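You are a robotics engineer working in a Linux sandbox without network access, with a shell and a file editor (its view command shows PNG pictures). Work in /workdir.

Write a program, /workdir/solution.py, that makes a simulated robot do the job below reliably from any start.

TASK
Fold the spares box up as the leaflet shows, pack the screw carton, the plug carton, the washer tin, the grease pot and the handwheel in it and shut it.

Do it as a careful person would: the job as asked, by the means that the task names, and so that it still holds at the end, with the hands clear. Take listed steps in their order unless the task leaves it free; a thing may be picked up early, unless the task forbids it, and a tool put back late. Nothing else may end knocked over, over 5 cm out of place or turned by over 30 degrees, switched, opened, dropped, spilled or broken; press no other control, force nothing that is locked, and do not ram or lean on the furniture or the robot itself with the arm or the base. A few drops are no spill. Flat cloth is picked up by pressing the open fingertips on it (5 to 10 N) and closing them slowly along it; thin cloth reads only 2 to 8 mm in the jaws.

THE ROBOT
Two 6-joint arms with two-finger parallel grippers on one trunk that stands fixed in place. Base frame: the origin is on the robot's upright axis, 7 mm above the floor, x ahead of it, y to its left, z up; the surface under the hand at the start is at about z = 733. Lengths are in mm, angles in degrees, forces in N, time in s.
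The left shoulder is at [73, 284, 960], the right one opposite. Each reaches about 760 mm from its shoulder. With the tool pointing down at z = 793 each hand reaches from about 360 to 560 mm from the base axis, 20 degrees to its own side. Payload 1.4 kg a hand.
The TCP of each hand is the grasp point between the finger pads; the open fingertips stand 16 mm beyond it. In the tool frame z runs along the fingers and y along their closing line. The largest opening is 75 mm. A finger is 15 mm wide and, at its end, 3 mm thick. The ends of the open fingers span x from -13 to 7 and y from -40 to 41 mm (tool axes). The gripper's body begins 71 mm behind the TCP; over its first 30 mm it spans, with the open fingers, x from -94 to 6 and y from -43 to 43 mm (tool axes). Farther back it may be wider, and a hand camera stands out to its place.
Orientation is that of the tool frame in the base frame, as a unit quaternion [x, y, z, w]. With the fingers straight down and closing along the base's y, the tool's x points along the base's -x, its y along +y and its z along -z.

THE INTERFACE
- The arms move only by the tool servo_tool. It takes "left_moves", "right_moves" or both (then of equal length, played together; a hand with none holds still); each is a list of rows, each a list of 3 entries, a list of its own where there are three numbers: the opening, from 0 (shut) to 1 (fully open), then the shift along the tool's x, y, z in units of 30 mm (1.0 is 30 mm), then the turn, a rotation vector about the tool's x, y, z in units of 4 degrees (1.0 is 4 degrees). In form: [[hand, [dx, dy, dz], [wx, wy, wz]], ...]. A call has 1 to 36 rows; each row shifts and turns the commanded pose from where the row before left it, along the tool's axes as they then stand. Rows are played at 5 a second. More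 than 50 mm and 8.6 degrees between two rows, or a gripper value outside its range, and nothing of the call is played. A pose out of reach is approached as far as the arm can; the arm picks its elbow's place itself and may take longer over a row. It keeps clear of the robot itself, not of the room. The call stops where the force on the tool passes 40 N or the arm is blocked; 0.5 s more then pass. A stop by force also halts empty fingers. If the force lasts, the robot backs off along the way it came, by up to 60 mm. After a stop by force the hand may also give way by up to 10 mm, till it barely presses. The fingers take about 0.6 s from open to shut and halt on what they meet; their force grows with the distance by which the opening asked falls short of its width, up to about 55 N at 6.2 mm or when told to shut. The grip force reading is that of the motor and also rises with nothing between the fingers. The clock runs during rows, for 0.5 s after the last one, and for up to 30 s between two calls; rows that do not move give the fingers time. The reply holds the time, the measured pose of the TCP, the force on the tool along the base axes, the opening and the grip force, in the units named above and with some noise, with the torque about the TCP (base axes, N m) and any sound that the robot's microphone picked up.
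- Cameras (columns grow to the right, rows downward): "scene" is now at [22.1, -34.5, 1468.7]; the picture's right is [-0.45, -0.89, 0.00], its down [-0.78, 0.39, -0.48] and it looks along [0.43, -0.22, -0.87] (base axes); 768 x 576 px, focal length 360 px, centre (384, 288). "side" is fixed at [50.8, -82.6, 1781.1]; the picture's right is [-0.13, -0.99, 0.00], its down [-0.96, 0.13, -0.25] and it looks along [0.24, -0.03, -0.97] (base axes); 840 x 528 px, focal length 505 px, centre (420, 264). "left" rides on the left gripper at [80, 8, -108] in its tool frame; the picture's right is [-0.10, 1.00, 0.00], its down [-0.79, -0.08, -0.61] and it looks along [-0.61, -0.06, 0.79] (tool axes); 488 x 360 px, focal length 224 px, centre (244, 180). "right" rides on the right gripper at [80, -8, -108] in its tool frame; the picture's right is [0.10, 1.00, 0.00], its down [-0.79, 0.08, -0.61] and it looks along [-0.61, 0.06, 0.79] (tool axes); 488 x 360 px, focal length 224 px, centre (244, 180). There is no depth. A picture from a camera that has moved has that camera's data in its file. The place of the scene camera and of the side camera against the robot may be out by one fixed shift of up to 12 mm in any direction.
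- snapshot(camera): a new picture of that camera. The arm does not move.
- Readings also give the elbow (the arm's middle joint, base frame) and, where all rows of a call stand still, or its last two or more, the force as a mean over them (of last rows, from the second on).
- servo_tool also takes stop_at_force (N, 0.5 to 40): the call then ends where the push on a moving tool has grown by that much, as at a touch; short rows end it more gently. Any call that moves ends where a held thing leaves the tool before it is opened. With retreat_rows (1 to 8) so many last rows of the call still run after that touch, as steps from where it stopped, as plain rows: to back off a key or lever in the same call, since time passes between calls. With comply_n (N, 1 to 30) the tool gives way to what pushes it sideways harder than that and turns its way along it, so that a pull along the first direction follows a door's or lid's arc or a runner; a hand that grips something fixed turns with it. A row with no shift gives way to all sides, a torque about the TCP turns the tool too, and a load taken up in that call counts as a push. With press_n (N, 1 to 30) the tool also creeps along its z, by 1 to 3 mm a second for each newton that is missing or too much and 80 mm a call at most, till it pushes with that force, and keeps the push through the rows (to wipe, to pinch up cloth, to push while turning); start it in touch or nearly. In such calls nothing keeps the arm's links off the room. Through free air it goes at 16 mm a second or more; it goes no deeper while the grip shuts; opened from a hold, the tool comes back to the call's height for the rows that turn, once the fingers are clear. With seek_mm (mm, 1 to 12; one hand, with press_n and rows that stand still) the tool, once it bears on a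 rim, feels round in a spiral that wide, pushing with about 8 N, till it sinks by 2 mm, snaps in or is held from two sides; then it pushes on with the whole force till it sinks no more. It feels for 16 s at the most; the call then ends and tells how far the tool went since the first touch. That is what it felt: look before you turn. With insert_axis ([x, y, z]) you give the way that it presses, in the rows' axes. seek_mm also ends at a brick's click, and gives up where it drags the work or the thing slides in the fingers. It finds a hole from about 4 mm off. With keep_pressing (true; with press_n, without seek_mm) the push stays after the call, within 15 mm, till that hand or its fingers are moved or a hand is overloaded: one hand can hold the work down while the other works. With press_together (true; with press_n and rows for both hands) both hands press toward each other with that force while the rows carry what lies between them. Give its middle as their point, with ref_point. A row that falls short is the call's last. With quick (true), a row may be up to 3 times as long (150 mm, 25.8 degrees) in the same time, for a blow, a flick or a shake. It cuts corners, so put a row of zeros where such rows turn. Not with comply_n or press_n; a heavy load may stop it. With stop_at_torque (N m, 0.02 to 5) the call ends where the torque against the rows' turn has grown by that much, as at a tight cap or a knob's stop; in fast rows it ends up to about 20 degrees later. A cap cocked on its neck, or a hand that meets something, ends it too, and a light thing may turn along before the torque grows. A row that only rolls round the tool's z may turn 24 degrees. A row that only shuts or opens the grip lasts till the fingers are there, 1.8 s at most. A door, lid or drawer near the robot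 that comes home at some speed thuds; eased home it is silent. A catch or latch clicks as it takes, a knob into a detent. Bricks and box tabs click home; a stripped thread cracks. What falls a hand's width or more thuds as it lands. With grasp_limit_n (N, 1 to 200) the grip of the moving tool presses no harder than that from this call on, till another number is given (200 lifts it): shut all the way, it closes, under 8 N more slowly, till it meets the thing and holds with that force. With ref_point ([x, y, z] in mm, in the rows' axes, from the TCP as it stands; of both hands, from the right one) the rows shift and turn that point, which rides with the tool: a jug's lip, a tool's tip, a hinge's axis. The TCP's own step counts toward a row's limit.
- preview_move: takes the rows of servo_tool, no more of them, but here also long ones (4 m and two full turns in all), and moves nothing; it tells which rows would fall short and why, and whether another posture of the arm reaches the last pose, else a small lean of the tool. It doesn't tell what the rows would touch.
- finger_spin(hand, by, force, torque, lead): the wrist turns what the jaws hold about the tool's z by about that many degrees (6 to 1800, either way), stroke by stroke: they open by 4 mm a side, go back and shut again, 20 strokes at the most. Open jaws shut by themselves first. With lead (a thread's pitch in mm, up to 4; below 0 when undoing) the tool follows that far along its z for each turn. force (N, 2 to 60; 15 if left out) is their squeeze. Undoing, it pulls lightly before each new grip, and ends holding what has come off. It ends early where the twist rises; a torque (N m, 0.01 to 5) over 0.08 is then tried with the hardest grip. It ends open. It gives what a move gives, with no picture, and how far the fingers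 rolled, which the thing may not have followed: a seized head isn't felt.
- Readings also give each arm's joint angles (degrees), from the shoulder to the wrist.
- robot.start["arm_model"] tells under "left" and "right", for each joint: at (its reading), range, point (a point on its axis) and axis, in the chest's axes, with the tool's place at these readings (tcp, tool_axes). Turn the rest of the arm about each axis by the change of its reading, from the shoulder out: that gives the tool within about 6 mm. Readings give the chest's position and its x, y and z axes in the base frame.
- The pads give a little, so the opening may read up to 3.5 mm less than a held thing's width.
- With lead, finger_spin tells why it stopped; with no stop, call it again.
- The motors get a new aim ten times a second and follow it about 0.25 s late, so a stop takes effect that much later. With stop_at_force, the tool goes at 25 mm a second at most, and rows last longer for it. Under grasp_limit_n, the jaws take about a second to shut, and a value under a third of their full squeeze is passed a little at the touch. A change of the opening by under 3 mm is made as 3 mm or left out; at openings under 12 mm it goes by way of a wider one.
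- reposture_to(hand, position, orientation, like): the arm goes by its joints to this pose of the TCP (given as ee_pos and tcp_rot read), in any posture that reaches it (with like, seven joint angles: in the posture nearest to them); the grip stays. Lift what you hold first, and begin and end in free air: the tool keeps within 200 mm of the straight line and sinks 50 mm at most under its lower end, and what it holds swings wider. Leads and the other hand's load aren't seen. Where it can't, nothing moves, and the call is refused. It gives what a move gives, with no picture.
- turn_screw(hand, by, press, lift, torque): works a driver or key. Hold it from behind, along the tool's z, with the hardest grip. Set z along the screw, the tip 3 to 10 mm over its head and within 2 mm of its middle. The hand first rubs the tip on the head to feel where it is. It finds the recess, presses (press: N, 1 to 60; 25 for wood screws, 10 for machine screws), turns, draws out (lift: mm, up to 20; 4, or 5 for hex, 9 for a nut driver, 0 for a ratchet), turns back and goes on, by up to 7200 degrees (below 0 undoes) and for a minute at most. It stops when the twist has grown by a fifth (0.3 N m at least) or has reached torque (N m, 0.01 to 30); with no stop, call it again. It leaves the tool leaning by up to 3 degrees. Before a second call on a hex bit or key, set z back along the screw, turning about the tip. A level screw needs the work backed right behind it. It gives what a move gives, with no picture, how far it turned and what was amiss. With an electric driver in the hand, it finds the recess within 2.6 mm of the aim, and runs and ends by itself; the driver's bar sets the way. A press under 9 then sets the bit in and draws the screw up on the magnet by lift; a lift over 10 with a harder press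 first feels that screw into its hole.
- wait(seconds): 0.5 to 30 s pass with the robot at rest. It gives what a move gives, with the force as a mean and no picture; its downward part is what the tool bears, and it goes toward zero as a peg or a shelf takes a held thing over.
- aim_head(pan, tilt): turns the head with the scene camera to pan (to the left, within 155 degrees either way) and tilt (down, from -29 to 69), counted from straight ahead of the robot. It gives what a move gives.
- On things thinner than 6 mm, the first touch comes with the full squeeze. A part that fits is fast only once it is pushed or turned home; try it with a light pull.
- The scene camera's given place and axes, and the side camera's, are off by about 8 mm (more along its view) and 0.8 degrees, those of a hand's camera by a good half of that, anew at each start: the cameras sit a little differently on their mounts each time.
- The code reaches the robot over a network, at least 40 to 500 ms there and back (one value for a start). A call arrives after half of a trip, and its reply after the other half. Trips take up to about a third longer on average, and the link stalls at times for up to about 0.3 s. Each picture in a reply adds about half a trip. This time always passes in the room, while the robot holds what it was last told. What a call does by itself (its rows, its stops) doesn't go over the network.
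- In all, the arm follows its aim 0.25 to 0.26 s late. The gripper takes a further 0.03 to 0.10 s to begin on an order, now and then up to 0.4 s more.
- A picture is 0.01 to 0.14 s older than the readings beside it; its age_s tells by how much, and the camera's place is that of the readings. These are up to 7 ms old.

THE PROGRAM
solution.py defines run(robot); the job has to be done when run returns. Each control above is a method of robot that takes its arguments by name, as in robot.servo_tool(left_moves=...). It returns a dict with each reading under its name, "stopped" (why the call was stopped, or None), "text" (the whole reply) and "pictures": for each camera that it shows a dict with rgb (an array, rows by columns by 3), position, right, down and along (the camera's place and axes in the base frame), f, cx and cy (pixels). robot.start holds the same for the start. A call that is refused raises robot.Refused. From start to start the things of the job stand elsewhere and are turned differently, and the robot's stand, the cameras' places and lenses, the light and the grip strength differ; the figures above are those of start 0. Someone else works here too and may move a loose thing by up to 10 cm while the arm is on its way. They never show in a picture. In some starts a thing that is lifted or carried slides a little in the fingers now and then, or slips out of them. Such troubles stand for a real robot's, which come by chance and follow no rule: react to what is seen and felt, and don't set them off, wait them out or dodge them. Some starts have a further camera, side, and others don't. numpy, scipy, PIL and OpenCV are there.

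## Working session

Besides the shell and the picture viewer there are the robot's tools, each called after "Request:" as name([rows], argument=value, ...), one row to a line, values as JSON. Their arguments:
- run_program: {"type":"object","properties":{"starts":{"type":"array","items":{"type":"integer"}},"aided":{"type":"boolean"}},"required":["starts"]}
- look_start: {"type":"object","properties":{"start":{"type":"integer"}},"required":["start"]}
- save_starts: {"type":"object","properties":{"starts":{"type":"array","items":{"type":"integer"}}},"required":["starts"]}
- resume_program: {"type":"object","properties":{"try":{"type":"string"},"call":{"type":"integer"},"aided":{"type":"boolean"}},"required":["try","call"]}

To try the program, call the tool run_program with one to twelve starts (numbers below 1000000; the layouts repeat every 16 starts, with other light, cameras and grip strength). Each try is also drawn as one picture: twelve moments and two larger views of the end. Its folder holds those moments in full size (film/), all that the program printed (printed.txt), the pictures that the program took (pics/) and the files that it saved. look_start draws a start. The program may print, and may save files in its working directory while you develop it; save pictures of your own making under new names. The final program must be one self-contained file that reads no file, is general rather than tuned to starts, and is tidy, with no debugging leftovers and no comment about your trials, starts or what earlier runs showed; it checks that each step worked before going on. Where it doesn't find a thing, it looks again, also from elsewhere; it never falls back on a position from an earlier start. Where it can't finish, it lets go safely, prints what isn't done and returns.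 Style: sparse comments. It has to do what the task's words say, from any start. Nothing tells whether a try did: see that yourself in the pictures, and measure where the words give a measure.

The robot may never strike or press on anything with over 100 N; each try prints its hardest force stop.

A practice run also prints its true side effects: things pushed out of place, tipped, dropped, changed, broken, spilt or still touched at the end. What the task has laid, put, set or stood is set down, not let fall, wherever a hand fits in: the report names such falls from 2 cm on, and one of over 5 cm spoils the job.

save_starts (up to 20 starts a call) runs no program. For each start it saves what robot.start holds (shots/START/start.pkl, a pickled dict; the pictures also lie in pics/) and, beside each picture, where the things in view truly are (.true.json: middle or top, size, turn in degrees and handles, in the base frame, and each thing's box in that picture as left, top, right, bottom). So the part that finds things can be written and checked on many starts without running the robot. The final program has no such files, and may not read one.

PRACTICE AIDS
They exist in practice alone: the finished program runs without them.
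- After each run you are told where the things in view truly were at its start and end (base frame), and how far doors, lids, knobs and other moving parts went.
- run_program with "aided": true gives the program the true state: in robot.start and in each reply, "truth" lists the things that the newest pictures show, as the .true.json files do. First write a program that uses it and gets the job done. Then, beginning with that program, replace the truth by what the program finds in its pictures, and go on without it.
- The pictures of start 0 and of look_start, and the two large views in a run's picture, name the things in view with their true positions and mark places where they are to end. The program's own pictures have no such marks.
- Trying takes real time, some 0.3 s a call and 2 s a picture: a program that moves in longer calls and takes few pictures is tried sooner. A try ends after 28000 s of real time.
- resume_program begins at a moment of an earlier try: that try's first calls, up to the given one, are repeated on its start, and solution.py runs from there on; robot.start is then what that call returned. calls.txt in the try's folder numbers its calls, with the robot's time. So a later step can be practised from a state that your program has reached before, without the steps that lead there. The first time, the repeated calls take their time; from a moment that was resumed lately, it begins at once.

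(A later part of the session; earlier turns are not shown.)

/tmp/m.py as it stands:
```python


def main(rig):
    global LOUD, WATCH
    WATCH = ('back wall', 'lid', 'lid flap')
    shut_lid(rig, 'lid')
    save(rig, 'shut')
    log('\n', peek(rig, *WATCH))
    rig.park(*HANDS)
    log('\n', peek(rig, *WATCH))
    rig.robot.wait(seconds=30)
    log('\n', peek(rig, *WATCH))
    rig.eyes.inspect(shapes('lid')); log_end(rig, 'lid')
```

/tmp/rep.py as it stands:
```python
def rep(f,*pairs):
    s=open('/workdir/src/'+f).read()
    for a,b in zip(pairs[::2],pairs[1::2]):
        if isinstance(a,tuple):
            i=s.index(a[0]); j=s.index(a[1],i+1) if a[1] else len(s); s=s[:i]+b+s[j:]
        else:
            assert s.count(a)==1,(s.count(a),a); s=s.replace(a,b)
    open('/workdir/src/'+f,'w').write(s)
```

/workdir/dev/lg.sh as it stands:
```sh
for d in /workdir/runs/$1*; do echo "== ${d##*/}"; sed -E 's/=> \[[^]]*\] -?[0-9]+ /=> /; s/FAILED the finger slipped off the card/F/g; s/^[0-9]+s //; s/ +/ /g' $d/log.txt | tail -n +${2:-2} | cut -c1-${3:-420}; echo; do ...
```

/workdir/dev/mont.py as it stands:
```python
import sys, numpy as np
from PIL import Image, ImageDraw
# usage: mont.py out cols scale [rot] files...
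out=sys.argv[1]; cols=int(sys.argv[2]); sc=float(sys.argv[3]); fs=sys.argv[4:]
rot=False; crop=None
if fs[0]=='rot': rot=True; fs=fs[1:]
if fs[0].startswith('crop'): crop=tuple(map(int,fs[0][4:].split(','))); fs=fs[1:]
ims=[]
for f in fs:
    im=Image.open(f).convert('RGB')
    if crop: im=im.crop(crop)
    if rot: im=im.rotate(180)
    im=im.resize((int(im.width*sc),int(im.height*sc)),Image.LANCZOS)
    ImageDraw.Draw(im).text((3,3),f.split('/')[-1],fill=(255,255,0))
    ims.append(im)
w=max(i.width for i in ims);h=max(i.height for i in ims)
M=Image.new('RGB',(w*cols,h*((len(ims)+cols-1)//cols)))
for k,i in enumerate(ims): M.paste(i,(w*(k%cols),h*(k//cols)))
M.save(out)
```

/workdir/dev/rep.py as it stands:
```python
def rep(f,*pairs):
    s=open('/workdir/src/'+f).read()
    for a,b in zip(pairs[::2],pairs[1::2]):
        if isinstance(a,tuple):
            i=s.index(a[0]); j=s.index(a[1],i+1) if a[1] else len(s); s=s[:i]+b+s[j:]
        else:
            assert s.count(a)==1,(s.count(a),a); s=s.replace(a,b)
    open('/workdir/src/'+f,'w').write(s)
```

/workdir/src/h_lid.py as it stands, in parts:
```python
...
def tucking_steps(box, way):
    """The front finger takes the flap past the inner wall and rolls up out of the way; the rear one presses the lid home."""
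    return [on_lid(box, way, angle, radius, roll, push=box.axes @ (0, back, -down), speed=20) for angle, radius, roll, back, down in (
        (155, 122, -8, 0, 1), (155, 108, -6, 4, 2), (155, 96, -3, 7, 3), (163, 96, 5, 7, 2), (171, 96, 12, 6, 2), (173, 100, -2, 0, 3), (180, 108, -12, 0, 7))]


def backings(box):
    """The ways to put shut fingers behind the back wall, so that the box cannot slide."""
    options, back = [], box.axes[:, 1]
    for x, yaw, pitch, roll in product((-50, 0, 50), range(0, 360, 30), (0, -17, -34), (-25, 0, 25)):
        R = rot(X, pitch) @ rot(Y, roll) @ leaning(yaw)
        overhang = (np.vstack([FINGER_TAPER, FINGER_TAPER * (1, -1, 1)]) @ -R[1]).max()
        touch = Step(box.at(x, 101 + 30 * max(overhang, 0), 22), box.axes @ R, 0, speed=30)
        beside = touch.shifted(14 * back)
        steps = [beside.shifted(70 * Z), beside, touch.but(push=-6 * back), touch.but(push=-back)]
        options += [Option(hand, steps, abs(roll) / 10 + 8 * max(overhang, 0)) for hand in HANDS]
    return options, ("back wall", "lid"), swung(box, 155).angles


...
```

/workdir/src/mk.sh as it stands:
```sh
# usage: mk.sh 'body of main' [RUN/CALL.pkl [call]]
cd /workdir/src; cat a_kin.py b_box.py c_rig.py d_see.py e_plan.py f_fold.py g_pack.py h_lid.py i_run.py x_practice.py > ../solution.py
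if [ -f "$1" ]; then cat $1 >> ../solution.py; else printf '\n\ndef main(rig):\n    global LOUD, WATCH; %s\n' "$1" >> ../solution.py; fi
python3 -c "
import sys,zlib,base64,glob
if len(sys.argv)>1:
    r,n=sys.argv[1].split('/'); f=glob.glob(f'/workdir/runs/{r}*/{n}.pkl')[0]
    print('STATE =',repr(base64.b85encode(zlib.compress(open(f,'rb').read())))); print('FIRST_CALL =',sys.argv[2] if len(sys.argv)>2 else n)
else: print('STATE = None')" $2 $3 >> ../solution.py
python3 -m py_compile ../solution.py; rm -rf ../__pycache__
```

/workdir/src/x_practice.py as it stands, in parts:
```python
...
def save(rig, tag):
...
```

```bash
cd /workdir; sh dev/lg.sh 103 1 300; ls runs/103_start12/pics | grep png | tr '\n' ' '
```

```text
== 103_start12
plan-12 r (30, -1, -30) -0,115 <near@1034> 
 [90.3, 65.6, 59.8] off [2. 1. 1.] P [ 0. 0. -1.] [431.0, -80.0] 
 [84.7, 70.9, 93.5] off [-0. -5. 1.] P [2. 3. 1.] [432.0, -80.0] 
 [84.8, 72.2, 109.8] off [-3. 1. -0.] P [ 1. 7. -3.] [434.0, -79.0] 
 [86.1, 79.6, 108.6] off [-1. -1. 2.] P [ 1. 7. -2.] [432.0, -78.0] 
 [86.8, 86.3, 107.8] off [ 0. -1. 2.] P [ 1. 6. -2.] [432.0, -78.0] 
 [85.9, 78.9, 107.3] off [ -1. -7. -14.] P [ 1. -0. -10.] [432.0, -78.0] 
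 [87.1, 90.6, 107.6] off [ -2. -27. -21.] P [ 3. -1. -14.] [432.0, -74.0] <shut@1063> 
 [72.7, 57.5, 60.2] 
 [None, 55.3, 60.2] 
 [None, 55.3, 60.2] GLOST 0 g 34/49/54,33/13/18 => bw34/54 l33/18 lf50/70 

1100_scene.png 1102_right.png 1108_right.png 1113_right.png 1118_right.png 1120_right.png 1122_right.png 1127_right.png 1132_right.png 1136_left.png 1139_left.png 1140_right.png 1141_scene.png 1143_left.png 1144_right.png 1145_scene.png 1147_scene.png 1150_left.png 1154_right.png 
```

```bash
cd /workdir/runs/103_start12; python3 ../../dev/mont.py ../../v/a.png 3 0.9 pics/1102_right.png pics/1108_right.png pics/1113_right.png pics/1120_right.png pics/1127_right.png pics/1132_right.png
```

```text
(no output)
```

View /workdir/v/a.png

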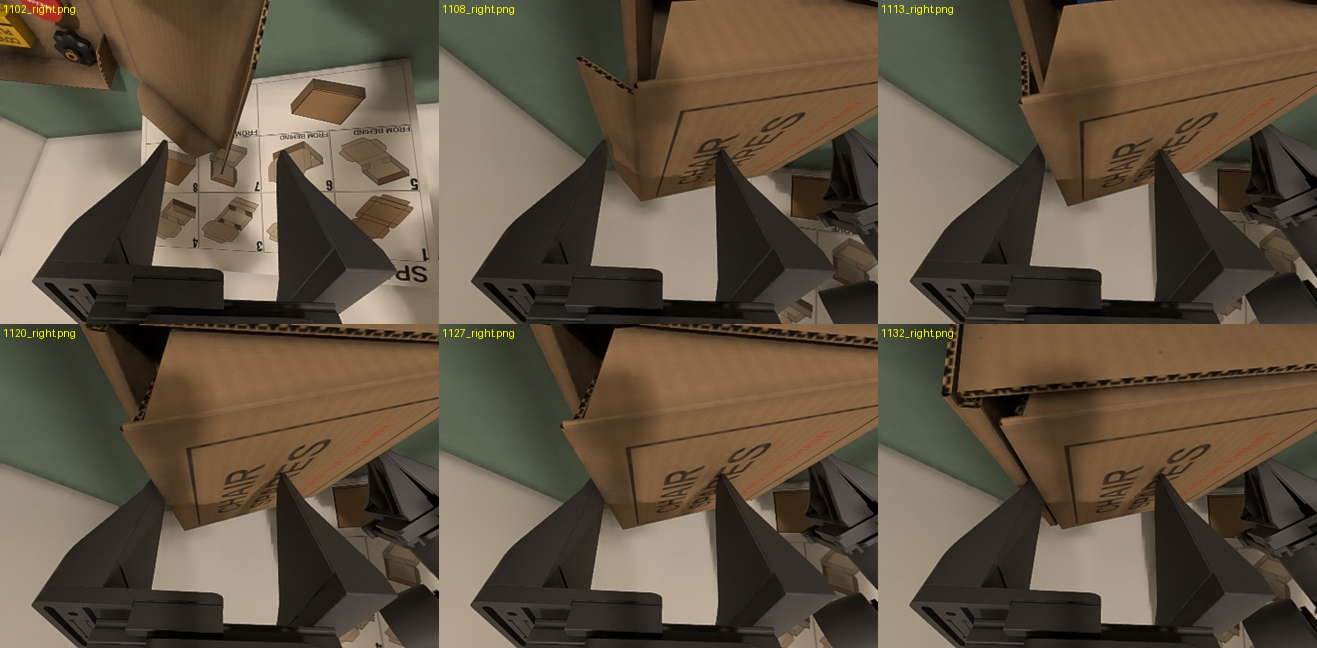

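```bash
cd /workdir/dev && python3 - <<'E'
from rep import rep
rep('h_lid.py', ('(155, 122, -8, 0, 1)','def backings'), '''(155, 122, -8, 0, 1), (155, 108, -8, 4, 1), (155, 96, -7, 7, 3), (163, 96, 1, 7, 2), (170, 96, 8, 6, 2),
        (170, 114, 8, -1, 1), (173, 118, 0, -1, 2), (181, 122, -10, 0, 5))]


''')
E
cd ../src; sed -i "s/    rig.eyes.inspect.*//" /tmp/m.py; sh mk.sh /tmp/m.py 101_start12/1024
```

```text
(no output)
```

Request:
resume_program(try="101_start12", call=1024, aided=true)

```text
start 12: the program ran to its end; ended at 2149 s after 50 calls; force stops 0; side effects: none; picture: runs/104_start12/film.png
truly, at the start (base frame, mm): spares box middle [340.0, 34.0, 742.0], turned 44.0 degrees; screw carton middle [490.0, -228.0, 752.0], turned -105.0 degrees; spares box inside top [339.0, 35.0, 744.0], turned 44.0 degrees; plug carton middle [673.0, -34.0, 752.0], turned -43.0 degrees; washer tin middle [559.0, -162.0, 751.0], turned 178.0 degrees; grease pot middle [594.0, -225.0, 753.0], turned -139.0 degrees; handwheel middle [603.0, 69.0, 753.0], turned 52.0 degrees; spares box back wall middle [259.0, 117.0, 742.0], turned to -0.0 degrees (shut 90.0, open 0.0); spares box left front ear middle [332.0, -138.0, 742.0], turned to -0.0 degrees (shut 90.0, open 0.0); spares box right side middle [430.0, 122.0, 742.0], turned to 0.0 degrees (shut 90.0, open 0.0); spares box right back ear middle [349.0, 205.0, 742.0], turned to 0.0 degrees (shut 90.0, open 0.0); leaflet middle [459.0, 287.0, 888.0], turned -51.0 degrees; spares box left side middle [250.0, -54.0, 742.0], turned to 0.0 degrees (shut 90.0, open 0.0); spares box left back ear middle [169.0, 29.0, 742.0], turned to 0.0 degrees (shut 90.0, open 0.0); spares box front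 wall middle [421.0, -49.0, 742.0], turned to -0.0 degrees (shut 90.0, open 0.0); spares box lid middle [181.0, 196.0, 742.0], turned to 0.0 degrees (shut 90.0, open 0.0)
truly, at the end (base frame, mm): spares box middle [431.0, -79.0, 742.0], turned 21.0 degrees; screw carton middle [393.0, -125.0, 755.0], turned -68.0 degrees; spares box inside top [431.0, -78.0, 744.0], turned 21.0 degrees; plug carton middle [483.0, -91.0, 755.0], turned -70.0 degrees; washer tin middle [360.0, -63.0, 754.0], turned -101.0 degrees; grease pot middle [415.0, -30.0, 756.0], turned -88.0 degrees; handwheel middle [480.0, -11.0, 756.0], turned 44.0 degrees; leaflet middle [481.0, 272.0, 888.0], turned -51.0 degrees; spares box left side middle [337.0, -116.0, 767.0], turned to 89.6 degrees (shut 90.0, open 0.0); spares box left lid wing middle [340.0, -110.0, 769.0], turned to 90.3 degrees (shut 90.0, open 0.0); spares box wall top middle [464.0, -162.0, 792.0], turned to 79.4 degrees (shut 90.0, open 0.0); spares box front wall middle [465.0, -165.0, 767.0], turned to 89.5 degrees (shut 90.0, open 0.0); spares box inner wall middle [462.0, -158.0, 768.0], turned to 99.6 degrees (shut 90.0, open 0.0); spares box lid flap middle [461.0, -154.0, 765.0], turned to 85.1 degrees (shut 90.0, open 0.0); spares box lid middle [429.0, -73.0, 788.0], turned to 94.6 degrees (shut 90.0, open 0.0); spares box left back ear middle [330.0, -24.0, 767.0], turned to 89.4 degrees (shut 90.0, open 0.0)
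truly, parts that move: spares box back wall turns from 90 (shut) to 0 (open) degrees: -0 at the start, -0 to 90.5 on the way, 87.6 at the end; spares box left front ear turns from 90 (shut) to 0 (open) degrees: -0 at the start, -0 to 89.6 on the way, 89.6 at the end; spares box right side turns from 90 (shut) to 0 (open) degrees: 0 at the start, 0 to 88.7 on the way, 88.7 at the end; spares box right back ear turns from 90 (shut) to 0 (open) degrees: 0 at the start, 0 to 90 on the way, 89.6 at the end; spares box left side turns from 90 (shut) to 0 (open) degrees: 0 at the start, 0 to 89.6 on the way, 89.6 at the end; spares box left back ear turns from 90 (shut) to 0 (open) degrees: 0 at the start, 0 to 90 on the way, 89.4 at the end; spares box front wall turns from 90 (shut) to 0 (open) degrees: -0 at the start, -0 to 89.5 on the way, 89.5 at the end; spares box lid turns from 90 (shut) to 0 (open) degrees: 0 at the start, 0 to 94.6 on the way, 94.6 at the end
```

```bash
cd /workdir; sh dev/lg.sh 104 1 300; ls runs/104_start12/pics | grep png | tr '\n' ' '
```

```text
== 104_start12
plan-12 r (30, -1, -30) -0,115 <near@1034> 
 [90.3, 65.7, 59.8] off [2. 1. 1.] P [ 0. 0. -1.] [430.0, -79.0] 
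 [86.4, 68.9, 84.5] off [ 3. -4. 1.] P [ 1. 3. -1.] [430.0, -79.0] 
 [84.8, 71.9, 105.3] off [3. 0. 0.] P [ 2. 6. -2.] [431.0, -79.0] 
 [85.9, 78.2, 105.5] off [ 2. -2. -0.] P [ 2. 6. -1.] [431.0, -79.0] 
 [86.7, 84.8, 105.2] off [ 1. -1. 1.] P [ 2. 5. -1.] [431.0, -78.0] 
 [86.7, 84.8, 91.1] off [-3. 4. 1.] P [-0. -1. 0.] [432.0, -79.0] 
 [86.9, 86.7, 90.6] off [ 0. 2. -0.] P [-1. -1. -2.] [432.0, -79.0] 
 [87.6, 94.6, 85.1] off [ 7. -0. 1.] P [ 1. -0. -4.] [431.0, -79.0] <shut@1064> 
 [87.6, 94.6, 85.1] 
 [None, 94.6, 85.1] 
 [None, 94.6, 85.1] 

1100_scene.png 1102_right.png 1108_right.png 1113_right.png 1115_right.png 1117_right.png 1119_right.png 1124_right.png 1128_right.png 1133_right.png 1137_left.png 1140_left.png 1141_right.png 1142_scene.png 1144_left.png 1145_right.png 1146_scene.png 
```

```bash
cd /workdir/runs/104_start12; python3 - <<'E'
from PIL import Image
a=Image.open('pics/1146_scene.png'); print(a.size)
a=a.crop((270,150,570,375)).resize((600,450),Image.LANCZOS); b=Image.open('pics/1133_right.png').resize((610,450))
im=Image.new('RGB',(1210,450)); im.paste(a,(0,0)); im.paste(b,(600,0)); im.save('/workdir/v/a.png')
E
cd /workdir; sed -n '1,/^class Spare/p' src/d_see.py
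```

```text
(768, 576)


# ---------------------------------------------------------------- seeing

BENCH_HEIGHT = 740.0
MOUNTS = {"left": ((79.7, 8.1, -108.1), (-0.4974, -0.5472, 1.6015)), "right": ((80.7, -8.3, -107.3), (-0.5342, -0.4841, 1.4144))}
FINGER_OUTLINE = np.array([(9.8, 19, -48), (6, 7.5, -10.5), (6, 2.7, 16), (6, 0, 16), (-7, 0, 16), (-40, -0.3, -34)])


def rim_samples():
    """Points along the edges of each panel, the way out of the panel there, and whether that edge is a cut one."""
    rows = []
    for index, (_, _, _, flat) in enumerate(PANELS.values()):
        for a, b in zip(flat, np.roll(flat, -1, 0)):
            out = unit(np.cross(b - a, Z))
            out *= np.sign(out @ (a - flat.mean(0)))
            for point in np.linspace(a, b, 2 * int(np.linalg.norm(b - a) / 7) + 1)[1::2]:
                cut = all(cv2.pointPolygonTest(np.float32(other[3][:, :2]), tuple((point + out)[:2]), False) < 0 for other in PANELS.values())
                rows.append((index, point, out, cut))
    return [np.array(column) for column in zip(*rows)]


RIM_PANEL, RIM_POINT, RIM_OUT, RIM_CUT = rim_samples()
RIM_EDGE = np.cumsum(np.r_[0, (np.diff(RIM_PANEL) != 0) | (np.abs(np.diff(RIM_OUT, axis=0)).max(1) > 0.01)])


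def rim(box):
    """The rim's points in the room, with the ways out and the panels' normals."""
    shifts, turns = (np.array(part)[RIM_PANEL] for part in zip(*map(box.pose, PANELS)))
    return shifts + np.einsum("nij,nj->ni", turns, RIM_POINT), np.einsum("nij,nj->ni", turns, RIM_OUT), turns[..., 2]


class Lens:
    def __init__(self, place, axes, f, centre):
        self.place, self.axes, self.f, self.centre = place, axes, f, centre

    def pixels(self, points):
        seen = (points - self.place) @ self.axes
        return np.clip(seen[..., :2] * self.f / np.maximum(seen[..., 2:], 1.0), -2e4, 2e4) + self.centre

    def on_level(self, pixels, z):
        rays = (pixels - self.centre) / self.f @ self.axes.T[:2] + self.axes[:, 2]
        return self.place + rays * (z - self.place[2]) / np.minimum(rays[..., 2:], -0.05)

    def edges(self, points, alongs, outs):
        """The pixels of points on edges, and the edges' normals in the picture."""
        at = self.pixels(points)
        normals = unit(self.pixels(points + alongs) - at)[:, ::-1] * (-1, 1)
        return at, normals * np.sign(((self.pixels(points + outs) - at) * normals).sum(1))[:, None]


def sample(image, pixels):
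    return map_coordinates(image, [pixels[..., 1], pixels[..., 0]], np.float32, order=1)


def across(image, at, normals, offsets):
    return sample(image, at[:, None] + normals[:, None] * np.reshape(offsets, (-1, 1)))


class View:
    """A picture with its colours sorted. The green of the bench tells the camera's colour cast."""

    def __init__(self, camera, picture, cast=None):
        self.camera, self.picture = camera, picture
        self.q, self.mount, self.arms = None, None, []
        self.rgb = cv2.GaussianBlur(np.float32(picture["rgb"]), (0, 0), 0.8)
        r, g, b = np.moveaxis(self.rgb, 2, 0)
        warm, golden = (r - g) / (r + g + 8), (g - b) / (g + b + 8)
        bench = (warm < -0.025) & (golden > 0.02)
        if bench.sum() > (500 if cast is None else 5000):
            cast = np.median([warm[bench], golden[bench]], 1) - (-0.095, 0.04)
        self.cast = cast
        self.warm, self.golden = np.subtract([warm, golden], np.reshape((0.02, 0.06) if cast is None else cast, (2, 1, 1)))
        self.ruddy = r - g
        self.card = (np.abs(self.warm - 0.095) < 0.05) & (np.abs(self.golden - 0.135) < 0.08)
        self.green = (self.warm < -0.045) & (self.golden > -0.04)
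        level = np.median(np.r_[g[self.green | self.card], 90])
        self.pale = (np.abs(self.warm + 0.005) < 0.04) & (g > 1.05 * level)
        patches = cv2.connectedComponents(np.uint8(self.rgb.max(2) < 0.6 * level))[1]
        self.dark = ~np.isin(patches, [0, *patches[-1]])
        self.kind = np.float32(self.card) - (self.green | self.pale)
        self.light = np.log(r + 12)
        self.flutes = np.tanh(cv2.GaussianBlur(cv2.morphologyEx(self.light, cv2.MORPH_BLACKHAT, np.ones((7, 7))), (0, 0), 1) / 0.35)

    def lens(self, errors):
        """The errors are the camera's turn, that of its focal length in percent, and those of what carries it."""
        picture = self.picture
        if self.camera == "scene":
            place = picture["position"] + errors[4:]
            axes = turned(errors[:3]) @ Rot.from_matrix(np.transpose([picture[key] for key in ("right", "down", "along")])).as_matrix()
        else:
            p, R = Build(self.camera, errors[4:]).pose(self.q)
            place = p + R @ (MOUNTS[self.camera][0] + self.mount)
            axes = R @ turned(errors[:3]) @ Rot.from_rotvec(MOUNTS[self.camera][1]).as_matrix()
        return Lens(place, axes, picture["f"] * (1 + errors[3] / 100), np.array([picture["cx"], picture["cy"]]) - 0.5)

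    def cover(self, lens, box):
        mask = np.zeros(self.card.shape, np.uint8)
        for name in PANELS:
            cv2.fillPoly(mask, [np.int32(lens.pixels(box.outline(name)).round())], 1)
        return mask

    def misfit(self, lens, box):
        """The share of bare bench where the box should be."""
        inside = cv2.erode(self.cover(lens, box), np.ones((5, 5))) > 0
        return self.green[inside].sum() / ((self.green | self.card)[inside].sum() + 1)

    def past_arms(self, lens):
        clear = np.pad(np.ones(np.subtract(self.card.shape, 4), np.uint8), 2)
        for centres, radii in self.arms:
            for pixel, depth, radius in zip(lens.pixels(centres), (centres - lens.place) @ lens.axes[:, 2], radii):
                if depth > 1.5 * radius + 10:
                    cv2.circle(clear, tuple(map(int, pixel)), int(lens.f * (radius + 2) / depth), 0, -1)
        return clear

    def likeness(self, lens, clear, box, names):
        """How well the picture bears out the faces and edges of these panels, and the dark flutes in the cut ones."""
        points, outs, faces = rim(box)
        own = np.isin(RIM_PANEL, [list(PANELS).index(name) for name in names])
        own[own] = ~box.hides(lens.place, points[own] + outs[own])
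        points, outs, faces = points[own], outs[own], faces[own]
        alongs, sights = np.cross(outs, faces), unit(lens.place - points)
        facing, at = (outs * sights).sum(1) > 0, lens.pixels(points)
        weight = np.minimum(np.linalg.norm(lens.pixels(points + 7 * alongs) - at, axis=1), 7) * sample(clear, at)
        score = 2 * (weight * RIM_CUT[own] * facing) @ sample(self.flutes, at)
        for face in (faces, -faces):
            sides = across(self.light, *lens.edges(points + face * CARD / 2, alongs, np.cross(alongs, sights)), (-1, 1))
            steps = np.tanh((sides[:, 1] - sides[:, 0]) / 0.3) * (facing | ((face * sights).sum(1) > 0))
            score += np.abs(np.bincount(RIM_EDGE[own], weight * steps, 1)).sum()
        return score + 0.08 * self.kind[(self.cover(lens, box) & clear) > 0].sum()

    def skyline(self, lens, box):
        """Which of the rim's points lie on the box's outline, with their pixels and normals."""
        points, outs, faces = rim(box)
        alongs = np.cross(outs, faces)
        aside = np.cross(alongs, points - lens.place)
        aside *= np.sign((aside * outs).sum(1))[:, None]
        lift = np.sign((aside * faces).sum(1))[:, None] * CARD / 2
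        at, normals = lens.edges(points + lift * faces, alongs, unit(aside))
        free = across(self.cover(lens, box), at, normals, (2, 5, 8)).max(1) == 0
        free &= (at > 3).all(1) & (at < 2 * lens.centre - 3).all(1)
        return free, at[free], normals[free]

    def card_edges(self, at, normals, reach):
        """How far along each normal the card ends; nan where it doesn't."""
        offsets = np.arange(-reach - 3, reach + 3.1, 0.5)
        kind, ruddy = (across(image, at, normals, offsets) for image in (self.kind, self.ruddy))
        drop = ruddy[:, 4:-8] - ruddy[:, 8:-4]
        score = drop * (kind[:, :-12] > 0.5) * (kind[:, 12:] < -0.5) * (1 - 0.5 * np.abs(offsets[6:-6]) / reach)
        rows, k = np.arange(len(at)), score[:, 1:-1].argmax(1) + 1
        before, peak, after = drop[rows, k - 1], drop[rows, k], drop[rows, k + 1]
        found = (score[rows, k] > 3) & (peak >= np.maximum(before, after))
        return np.where(found, offsets[k + 6] + 0.25 * (before - after) / np.minimum(before - 2 * peak + after, -1e-6), np.nan)


def mount_error(view):
    """How far a hand's camera sits from its nominal place, from the outline of the open fingers."""
    corners = FINGER_OUTLINE + Y * OPEN / 2
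    points, alongs = [], []
    for side, (a, b, count) in product((1, -1), zip(corners, corners[1:], (12, 8, 3, 3, 12))):
        points += list(np.linspace(a, b, count + 2)[1:-1] * (1, side, 1))
        alongs += [unit(b - a) * (side, 1, side)] * count
    points, picture = np.array(points), view.picture
    place, turn = MOUNTS[view.camera]
    lens = Lens(place, Rot.from_rotvec(turn).as_matrix(), picture["f"], np.array([picture["cx"], picture["cy"]]) - 0.5)
    normals = unit(lens.pixels(points + alongs) - lens.pixels(points))[:, ::-1] * (-1, 1)
    slopes = np.gradient(view.rgb[..., :2].max(2))[::-1]

    def contrast(pixels):
        return sum(sample(slope, pixels) * normals[:, k] for k, slope in enumerate(slopes))

    shifts = np.array(list(product(np.arange(-16.5, 17, 1.5), repeat=3)))
    shift = shifts[np.tanh(contrast(lens.pixels(points - shifts[:, None])) / 4).mean(1).argmax()]
    for reach in (4, 2.5, 2):
        tried = lens.pixels(points - shift) + np.multiply.outer(np.arange(-reach, reach + 0.1, 0.25), normals)
        edges = tried[contrast(tried).argmax(0), np.arange(len(points))]
        shift = least_squares(lambda s: ((lens.pixels(points - s) - edges) * normals).sum(1), shift, loss="soft_l1", f_scale=0.4).x
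    return shift


class Tracker:
    """A Kalman filter over the box's place and angles and the errors of the cameras and arms."""

    PARTS = {"place": np.r_[0:4], "angles": np.r_[4:19], "scene": np.r_[19:26], "left": np.r_[26:50], "right": np.r_[50:74]}
    PLAY = np.array([0.1, 0.15, 0.2, 0.4, 0.3, 0.3])
    HAND = np.r_[0.5, 0.5, 0.5, 1, 0.6, 1.5, 1.5, 5, 1.5, 5, PLAY, 12, 6, 6, 0.8, 0.8, 2, 2, 2]

    def __init__(self):
        self.state = np.zeros(74)
        self.spread = np.diag(np.r_[0, 0, 8, 0, 0, np.full(14, 0.4), 0.6, 0.6, 0.6, 1, 6, 6, 8, self.HAND, self.HAND] ** 2)
        self.postures = dict.fromkeys(HANDS, 0.0)

    @staticmethod
    def box_of(state):
        return Box(state[:3], state[3], zip(PANELS, state[4:19]))

    @property
    def box(self):
        return self.box_of(self.state)

    @box.setter
    def box(self, box):
        self.state[:19] = [*box.centre, box.yaw, *box.angles.values()]

    def lens(self, view):
        return view.lens(self.state[self.PARTS[view.camera]])

    def build(self, hand):
        return Build(hand, self.state[self.PARTS[hand][4:]])

    def doubt(self, shift=0.0, turn=0.0, angles=()):
        more = np.r_[shift, shift, 0, turn, [dict(angles).get(name, 0) for name in PANELS]]
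        self.spread[:19, :19] += np.diag(more ** 2)

    def loosen(self, hand, q):
        """What is known of the joints' play fades as the arm moves."""
        kept = np.exp(-np.linalg.norm(q - self.postures[hand]) / 60)
        play = self.PARTS[hand][10:16]
        self.state[play] *= kept
        self.spread[play] *= kept
        self.spread[:, play] *= kept
        self.spread[play, play] += (1 - kept ** 2) * self.PLAY ** 2
        self.postures[hand] = q

    def update(self, view):
        """Fits the box's outline to a picture. Returns how many points of it agree."""
        def outline(state):
            return view.lens(state[self.PARTS[view.camera]]).pixels(rim(self.box_of(state))[0])

        if view.camera in HANDS:
            self.loosen(view.camera, view.q)
        state, first = self.state, outline(self.state)
        slopes = np.zeros((*first.shape, len(state)))
        for k in np.r_[0:19, self.PARTS[view.camera]]:
            slopes[..., k] = (outline(state + 0.05 * np.eye(len(state))[k]) - first) / 0.05
        for reach in (45, 30, 20, 13, 8, 5, 3, 2):
            lens, box = view.lens(state[self.PARTS[view.camera]]), self.box_of(state)
            free, at, normals = view.skyline(lens, box)
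            J = np.einsum("ni,nik->nk", normals, slopes[free])
            unsure = 3 * np.sqrt(np.einsum("nk,nk->n", J @ self.spread, J)) + 4
            if reach > 1.5 * unsure.max(initial=4):
                continue
            off = view.card_edges(at, normals, reach)
            misfit = off + J @ (state - self.state)
            found = np.abs(misfit) < 1.5 * unsure
            J, misfit, left = J[found], misfit[found], off[found]
            for _ in range(6):
                noise = (0.5 + reach / 8) ** 2 * (1 + (4 * left / reach) ** 2) ** (1 if reach > 5 else 2)
                gain = np.linalg.solve(J @ self.spread @ J.T + np.diag(noise), J @ self.spread).T
                left = misfit - J @ gain @ misfit
            state = self.state + gain @ misfit
        agreeing = int((np.abs(left) < 0.8).sum())
        if agreeing < max(10, 0.6 * len(left)):
            return 0
        self.state, self.spread = state, self.spread - gain @ J @ self.spread
        self.spread = (self.spread + self.spread.T) / 2
        return agreeing


class TopView:
    """A picture redrawn from above, as if all of it lay at one height."""

    def __init__(self, view, lens, middle, size, step, yaw=0.0):
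        ticks = np.arange(-size / 2, size / 2 + step / 2, step)
        self.view, self.step = view, step
        self.points = middle + ticks[:, None, None] * heading(yaw + 90) + ticks[:, None] * heading(yaw)
        self.pixels = np.float32(lens.pixels(self.points))

    def of(self, image):
        return cv2.remap(np.float32(image), self.pixels, None, cv2.INTER_LINEAR)

    def stencil(self, polygons, reach):
        n = int(reach / self.step)
        fine = np.zeros((8 * n + 4,) * 2, np.float32)
        for polygon in polygons:
            cv2.fillPoly(fine, [np.int32(polygon[:, :2] * 4 / self.step + 4 * n + 2)], 1)
        return cv2.resize(fine, (2 * n + 1,) * 2, interpolation=cv2.INTER_AREA)

    def best(self, scores):
        k = np.unravel_index(scores.argmax(), scores.shape)
        return scores[k], self.points[k]


def slid(image, stencil):
    return cv2.filter2D(image, -1, stencil, borderType=cv2.BORDER_CONSTANT)


def find_box(view, lens, box):
    """The likeliest places for a box that is folded like this one."""
    plan = TopView(view, lens, np.array([400, 0, box.centre[2]]), 1300, 4)
    card, other = plan.of(view.card), plan.of(view.kind < 0)
    found = []
    for yaw in range(-180, 180, 3):
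        outlines = (lens.pixels(box.moved(box.centre, yaw).outline(name)) for name in PANELS)
        shape = plan.stencil([lens.on_level(pixels, box.centre[2]) - box.centre for pixels in outlines], 440)
        border = cv2.dilate(shape, np.ones((9, 9))) - shape
        found.append((*plan.best(slid(card, shape - 2 * border) - 3 * slid(other, shape)), yaw))
    return [box.moved(centre, yaw) for _, centre, yaw in sorted(found, key=lambda each: -each[0])[:6]]


def find_room(view, lens, z):
    """The bench, and the walls and the leaflet that stand at it, as blocks."""
    plan = TopView(view, lens, np.array([300, 0, z]), 1600, 3)
    green = cv2.morphologyEx(np.uint8(plan.of(view.green & (view.rgb[..., 1] > 35)) > 0.5), cv2.MORPH_OPEN, np.ones((5, 5)))
    border = plan.points[green > cv2.erode(green, np.ones((3, 3)))]

    def bounds(yaw):
        points = border @ rot(Z, yaw)
        low, high = np.percentile(points, (1.5, 98.5), axis=0)
        return (np.minimum(np.abs(points - low), np.abs(points - high))[:, :2] < 4).sum(), low, high

    yaw = max(np.arange(-20, 70, 0.5), key=lambda yaw: bounds(yaw)[0])
    axes, (_, low, high) = rot(Z, yaw), bounds(yaw)
    along = np.arange(low[1] + 80, high[1], 3.0)
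    strip = np.stack(np.broadcast_arrays(high[0] - np.array([[95], [102], [109]]), along, z), -1) @ axes.T
    bare = np.cumsum(sample(np.float32(view.green) + 0.7 * (view.kind >= 0), lens.pixels(strip)).mean(0))
    edge = along[30 + np.argmax(2 * bare[30:-60] - bare[:-90] - bare[90:] - np.arange(len(bare) - 90) / 20)]
    return [block(0 * Z, axes, low - 40 * Z, high + 300 * Y)], [
        block(0 * Z, axes, (high[0], -2e3, 0), (2e3, 2e3, 2e3)), block(0 * Z, axes, (-500, low[1], 0), (2e3, -2e3, 2e3)),
        block(axes @ (high[0] - 121, edge, z), axes @ rot(Y, 22.2), 0 * Z, (50, 420, 319))]


class Spare:
```

View /workdir/v/a.png

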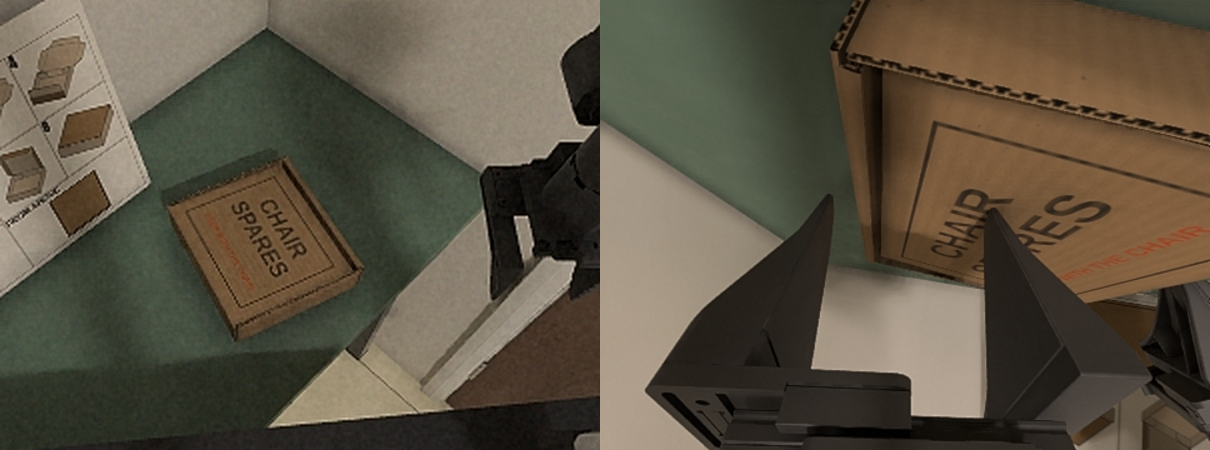

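```bash
cd /workdir; cat src/g_pack.py; sed -n '/^class Spare/,/^class Eyes/p' src/d_see.py; sed -n 1,30p src/a_kin.py
```

```text
# ---------------------------------------------------------------- packing

SLOTS = {"screw carton": (-44, -28), "plug carton": (46, -28), "washer tin": (-56, 42), "grease pot": (3, 50), "handwheel": (62, 44)}


def grasps(rig, name, pitches, skews, rolls=(0,), shifts=(0,)):
    """The ways to set the open fingers round a spare, each with the yaw and the width that it then has in them."""
    spare, options = rig.spares[name], []
    ways = product(range(0, 360, 15), (0,), (0,)) if spare.round else product(range(0, 360, 90), skews, shifts)
    for (side, skew, shift), pitch, roll in product(ways, pitches, rolls):
        length, width = np.roll(spare.size[:2], side // 90)
        width, height = spare.hub or (width, 0)
        R, steep = rot(Z, spare.yaw + side + skew) @ rot(X, roll) @ DOWN @ rot(Y, -pitch), max(pitch - 31, 0)
        fits = min(width + abs(skew) * 0.6, np.hypot(length, width)) < 68 and width * abs(R[2, 1]) < 9
        if fits and abs(shift) <= max(length / 2 - 10 - abs(skew) * width / 100, 0):
            p = spare.foot + shift * heading(spare.yaw + side) + max(height + abs(R[2, 1]) * width / 2, 3 * (pitch - 52)) * Z
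            down = Step(p, R, min(1.35 * width + 11 + abs(skew) / 2, OPEN), lowest(R), speed=45)
            over = down.but(p=p + 60 * Z - R[:, 2] * (16 + steep * np.array([6, 6, 1])), R=R @ rot(Y, steep))
            cost = (pitch / 18) ** 2 + (roll / 5) ** 2 + (abs(skew) + abs(shift)) / 2 + width / 3
            options += [Option(hand, [over, down], cost, (spare.yaw + skew, width)) for hand in HANDS]
    return rig.rate(options, ("bench", "walls", "base", name))


def transfers(rig, name, goals):
    """The ways to lift a spare to one of these places, the best first."""
    spare, options = rig.spares[name], []
    for grasp, goal, turn in product(grasps(rig, name, (-12, 0, 12, 22, 31), (-12, 0, 12))[:60], goals, range(90, 450, 30 if spare.round or len(goals) > 1 else 180)):
        (over, down), (yaw, width) = grasp.steps, grasp.way
        there = down.shifted(goal - spare.foot, R=rot(Z, rig.box.yaw + turn - yaw) @ down.R, width=width + 14)
        options.append(Option(grasp.hand, [over, there.shifted(72 * Z), there], -grasp.merit, down))
    return [option for option in rig.rate(options, ("bench", "base", name)) if option.merit > -60]


def stretch(p):
    return np.hypot(p[..., 0] - 60, np.abs(p[..., 1]) - 300)


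def draws(rig, name):
    """The ways to slide a spare nearer to the robot and away from what is round it, the best first."""
    spare = rig.spares[name]
    things = rig.walls + rig.box.blocks(["base"]) + [other.block() for other in rig.spares.values() if other is not spare]
    goals = np.array([spare.foot + far * heading(way) for far in (40, 80, 120) for way in range(0, 360, 15)])
    gaps = block_gaps(np.linspace(spare.foot, goals, 9) + 10 * Z, spare.size[0] / 2, things)
    clear = (gaps.min(0) >= np.minimum(gaps[0], 12)) & (rig.inland(goals) > 70)
    costs = np.maximum(stretch(goals), 450) / 4 - block_gaps(goals, 90, rig.walls) / 4 - np.minimum(gaps[-1], 40) / 2
    options, pinches = [], grasps(rig, name, (0, 20, 32, 41, 47, 52, 56), range(-48, 49, 12), (-22, -11, 0, 11, 22), (-16, -8, 0, 8, 16))
    for grasp, k in product(pinches[:30], np.flatnonzero(clear)):
        over, down = grasp.steps
        there = down.but(p=down.p + goals[k] - spare.foot)
        options.append(Option(grasp.hand, [over, there.but(p=there.p + 60 * Z), there], costs[k] - grasp.merit, down))
    return rig.rate(options, ("bench", "walls", "base", name))


def shift(rig, name, plan, lifted):
    """Returns whether the spare stayed in the fingers all the way."""
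    arm, spare, (over, above, there), down = rig.arms[plan.hand], rig.spares[name], plan.steps, plan.way
    rig.move(arm.name, [down])
    down = down.but(push=np.clip(0.15 * (down.p - arm.reached(down)), -2, 2) - 2 * Z)
    rig.move(arm.name, [down, down.but(width=0, hold=7)], 30 if spare.hub else 14)
    for step in [over, above.but(speed=110)] * lifted + [there.but(push=-1.5 * Z * lifted, hold=1)]:
        if arm.opening < 10:
            break
        rig.move(arm.name, [step.but(width=0)])
    held, (p, R) = arm.opening > 10, arm.pose(arm.aim, down.at)
    rig.move(arm.name, [there.but(p=p, R=R, hold=4), there.but(p=p + max(above.p[2] - p[2], 0) * Z, R=R)])
    spare.foot = spare.foot + held * (there.p - down.p)
    return held


def deliver(rig, name, goals):
    """Gets a spare to one of these places, sliding it nearer first if it can't be lifted from where it is."""
    eyes, spare, seen_by = rig.eyes, rig.spares[name], None
    for _ in range(24):
        lifts, before = transfers(rig, name, goals), spare.foot
        plan = max(lifts or draws(rig, name), key=lambda option: option.merit + 12 * (option.hand == seen_by), default=None)
        if not plan:
            break
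        rig.make_way(plan.hand, plan.steps)
        rig.travel(plan.hand, plan.steps[0])
        if not seen_by:
            if not eyes.spot(name, eyes.glance(plan.hand), 260):
                log('unseen')
                eyes.search(name)
            elif np.linalg.norm(spare.foot - before) < 25:
                seen_by = plan.hand
            log(f'look{plan.hand[0]}', round(np.linalg.norm(spare.foot - before)))
            continue
        seen_by, held = None, shift(rig, name, plan, bool(lifts))
        if not (held and eyes.spot(name, eyes.glance(plan.hand), 60)):
            log('unseen')
            eyes.search(name)
        log('held' if held else 'LOST', 'lift' if lifts else 'draw', np.linalg.norm(goals - spare.foot, axis=1).min().round())
        if np.linalg.norm(goals - spare.foot, axis=1).min() < 16:
            return
    raise Failed(f"the {name} could not be moved")


def clear_way(rig, goal):
    """Sets the spares aside that would be in the way of the box."""
    poses = np.linspace([*rig.box.centre, rig.box.yaw], [*goal.centre, goal.yaw], 11)[1:]
    spots = np.array([(x, y, goal.centre[2]) for x, y in product(range(250, 650, 15), range(-520, 150, 15))])
    spots = spots[(rig.inland(spots) > 50) & (stretch(spots) < 570)]
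    for name, spare in rig.spares.items():
        if leeway(rig.box, poses, spare.foot).min() < spare.radius + 8:
            others = [other.block() for other in rig.spares.values() if other is not spare]
            gaps = [leeway(rig.box, poses[:, None], spots).min(0) - spare.radius, block_gaps(spots, spare.radius, others), block_gaps(spots, 70, rig.walls)]
            log('aside', name)
            deliver(rig, name, spots[np.argsort(np.abs(stretch(spots) - 400) / 20 - np.min(gaps, 0))[:30:3]])


def stow(rig):
    """From now on the spares go where the box goes."""
    box = rig.box
    rig.packed = [((middle - box.centre) @ box.axes, box.axes.T @ axes, half) for middle, axes, half in map(Spare.block, rig.spares.values())]
    rig.spares.clear()


def pack_all(rig):
    def ways(box):
        turns = [box.axes @ leaning(yaw) @ rot(Y, -pitch) for yaw, pitch in product((0, 90, 180, 270), (0, 15))]
        return [([Option(hand, [Step(box.at(*slot, 40), R, 0) for slot in SLOTS.values()]) for R in turns], ALL_CARD)]

    hand = HANDS[int(sum(spare.foot[1] for spare in rig.spares.values()) < 0)]
    log_start(rig, 'pack')
    arrange(rig, ways)
    for _ in range(10):
        outside = [name for name, spare in rig.spares.items() if not rig.box.holds(spare.foot)]
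        if not outside:
            return stow(rig)
        name = min(outside, key=lambda name: stretch(rig.spares[name].foot))
        log('|', name)
        try:
            deliver(rig, name, [rig.box.at(*SLOTS[name], CARD)])
        except Failed as failure:
            log('FAILED', failure)
            rig.let_go()
            rig.eyes.search(name)
    raise Failed("not packed: " + ", ".join(outside))
class Spare:
    """A thing to be packed. It shows its colour between two depths below its top, and may have a mark in the middle.

    One with a hub, given by its width and the height of its foot, is held by that."""

    def __init__(self, size, depths, colour, mark=None, hub=None):
        self.size, self.depths, self.colour, self.mark, self.hub = np.array(size, float), depths, colour, mark, hub
        self.round = size[0] == size[1]
        self.radius = np.linalg.norm(self.outline(0)[0])
        self.foot, self.yaw = None, 0.0

    def block(self):
        half = self.size * (0.45 if self.round else 0.5)
        return block(self.foot, rot(Z, self.yaw), half * (-1, -1, 0), (*half[:2], self.size[2]))

    def outline(self, yaw):
        if self.round:
            return np.array([heading(deg) for deg in range(0, 360, 20)]) * self.size[0] / 2
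        return np.array([(-1, -1, 0), (1, -1, 0), (1, 1, 0), (-1, 1, 0)]) * self.size / 2 @ rot(Z, yaw).T

    def find(self, view, lens, near, size, walls=()):
        """Looks for it on a square round a point of what it stands on. Returns its foot and yaw, or None."""
        top = near + self.size[2] * Z
        for size, step, turn in ((size, 2, 15), (24, 1, 2)):
            plan = TopView(view, lens, top, size + 110, step)
            own = cv2.morphologyEx(plan.of(self.colour(view)), cv2.MORPH_CLOSE, np.ones((9 // step | 1,) * 2))
            weight = np.float32((np.abs(plan.points - top).max(2) < size / 2) & (block_gaps(plan.points, 10, walls) > 0))
            if self.mark:
                weight *= np.minimum(8 * cv2.blur(plan.of(self.mark(view)), (16 // step + 1,) * 2), 1)
            found = []
            for yaw in (0,) if self.round else range(0, 180, turn):
                rims = lens.on_level(lens.pixels(np.vstack([top + self.outline(yaw) - depth * Z for depth in self.depths])), top[2])
                shape = plan.stencil([cv2.convexHull(np.float32(rims - top)[:, :2].copy())[:, 0]], 70)
                ring = cv2.dilate(shape, np.ones((12 // step + 1,) * 2)) - shape
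                found.append((*plan.best(weight * slid(own, shape / shape.sum() - ring / ring.sum())), yaw))
            score, top, yaw = max(found, key=lambda each: each[0])
        return (top - self.size[2] * Z, yaw) if score > 0.45 else None


def spares():
    return {
        "screw carton": Spare((68, 44, 22), (0, 22), lambda view: view.golden < -0.1),
        "plug carton": Spare((54, 40, 22), (0, 22), lambda view: (view.golden > 0.3) & (view.warm < 0.25)),
        "washer tin": Spare((46, 46, 20), (0, 0), lambda view: view.pale),
        "grease pot": Spare((40, 40, 24), (0, 8), lambda view: view.warm > 0.25),
        "handwheel": Spare((46, 46, 24), (12, 24), lambda view: view.dark, lambda view: view.golden > 0.17, (22, 12)),
    }


class Eyes:
"""Folds the spares box, packs the five spares in it and shuts it. Lengths in mm, angles in degrees."""
import re
from contextlib import contextmanager, suppress
from copy import deepcopy
from functools import cache, partial
from itertools import product

import cv2
import numpy as np
from scipy.ndimage import map_coordinates
from scipy.optimize import least_squares
from scipy.sparse.csgraph import dijkstra
from scipy.spatial.transform import Rotation as Rot


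class Failed(Exception):
    """A step could not be done."""


# ---------------------------------------------------------------- kinematics

HANDS = ("left", "right")
SIDE = {"left": 1.0, "right": -1.0}
OTHER = {"left": "right", "right": "left"}
X, Y, Z = np.eye(3)
DOWN = np.diag([-1.0, 1.0, -1.0])
TIP = 16.0 * Z
OPEN = 75.0
Q_LOW = np.array([-148.0, -88, 30, -88, 2, -118])
Q_HIGH = np.array([173.0, 118, 175, 88, 178, 118])
```

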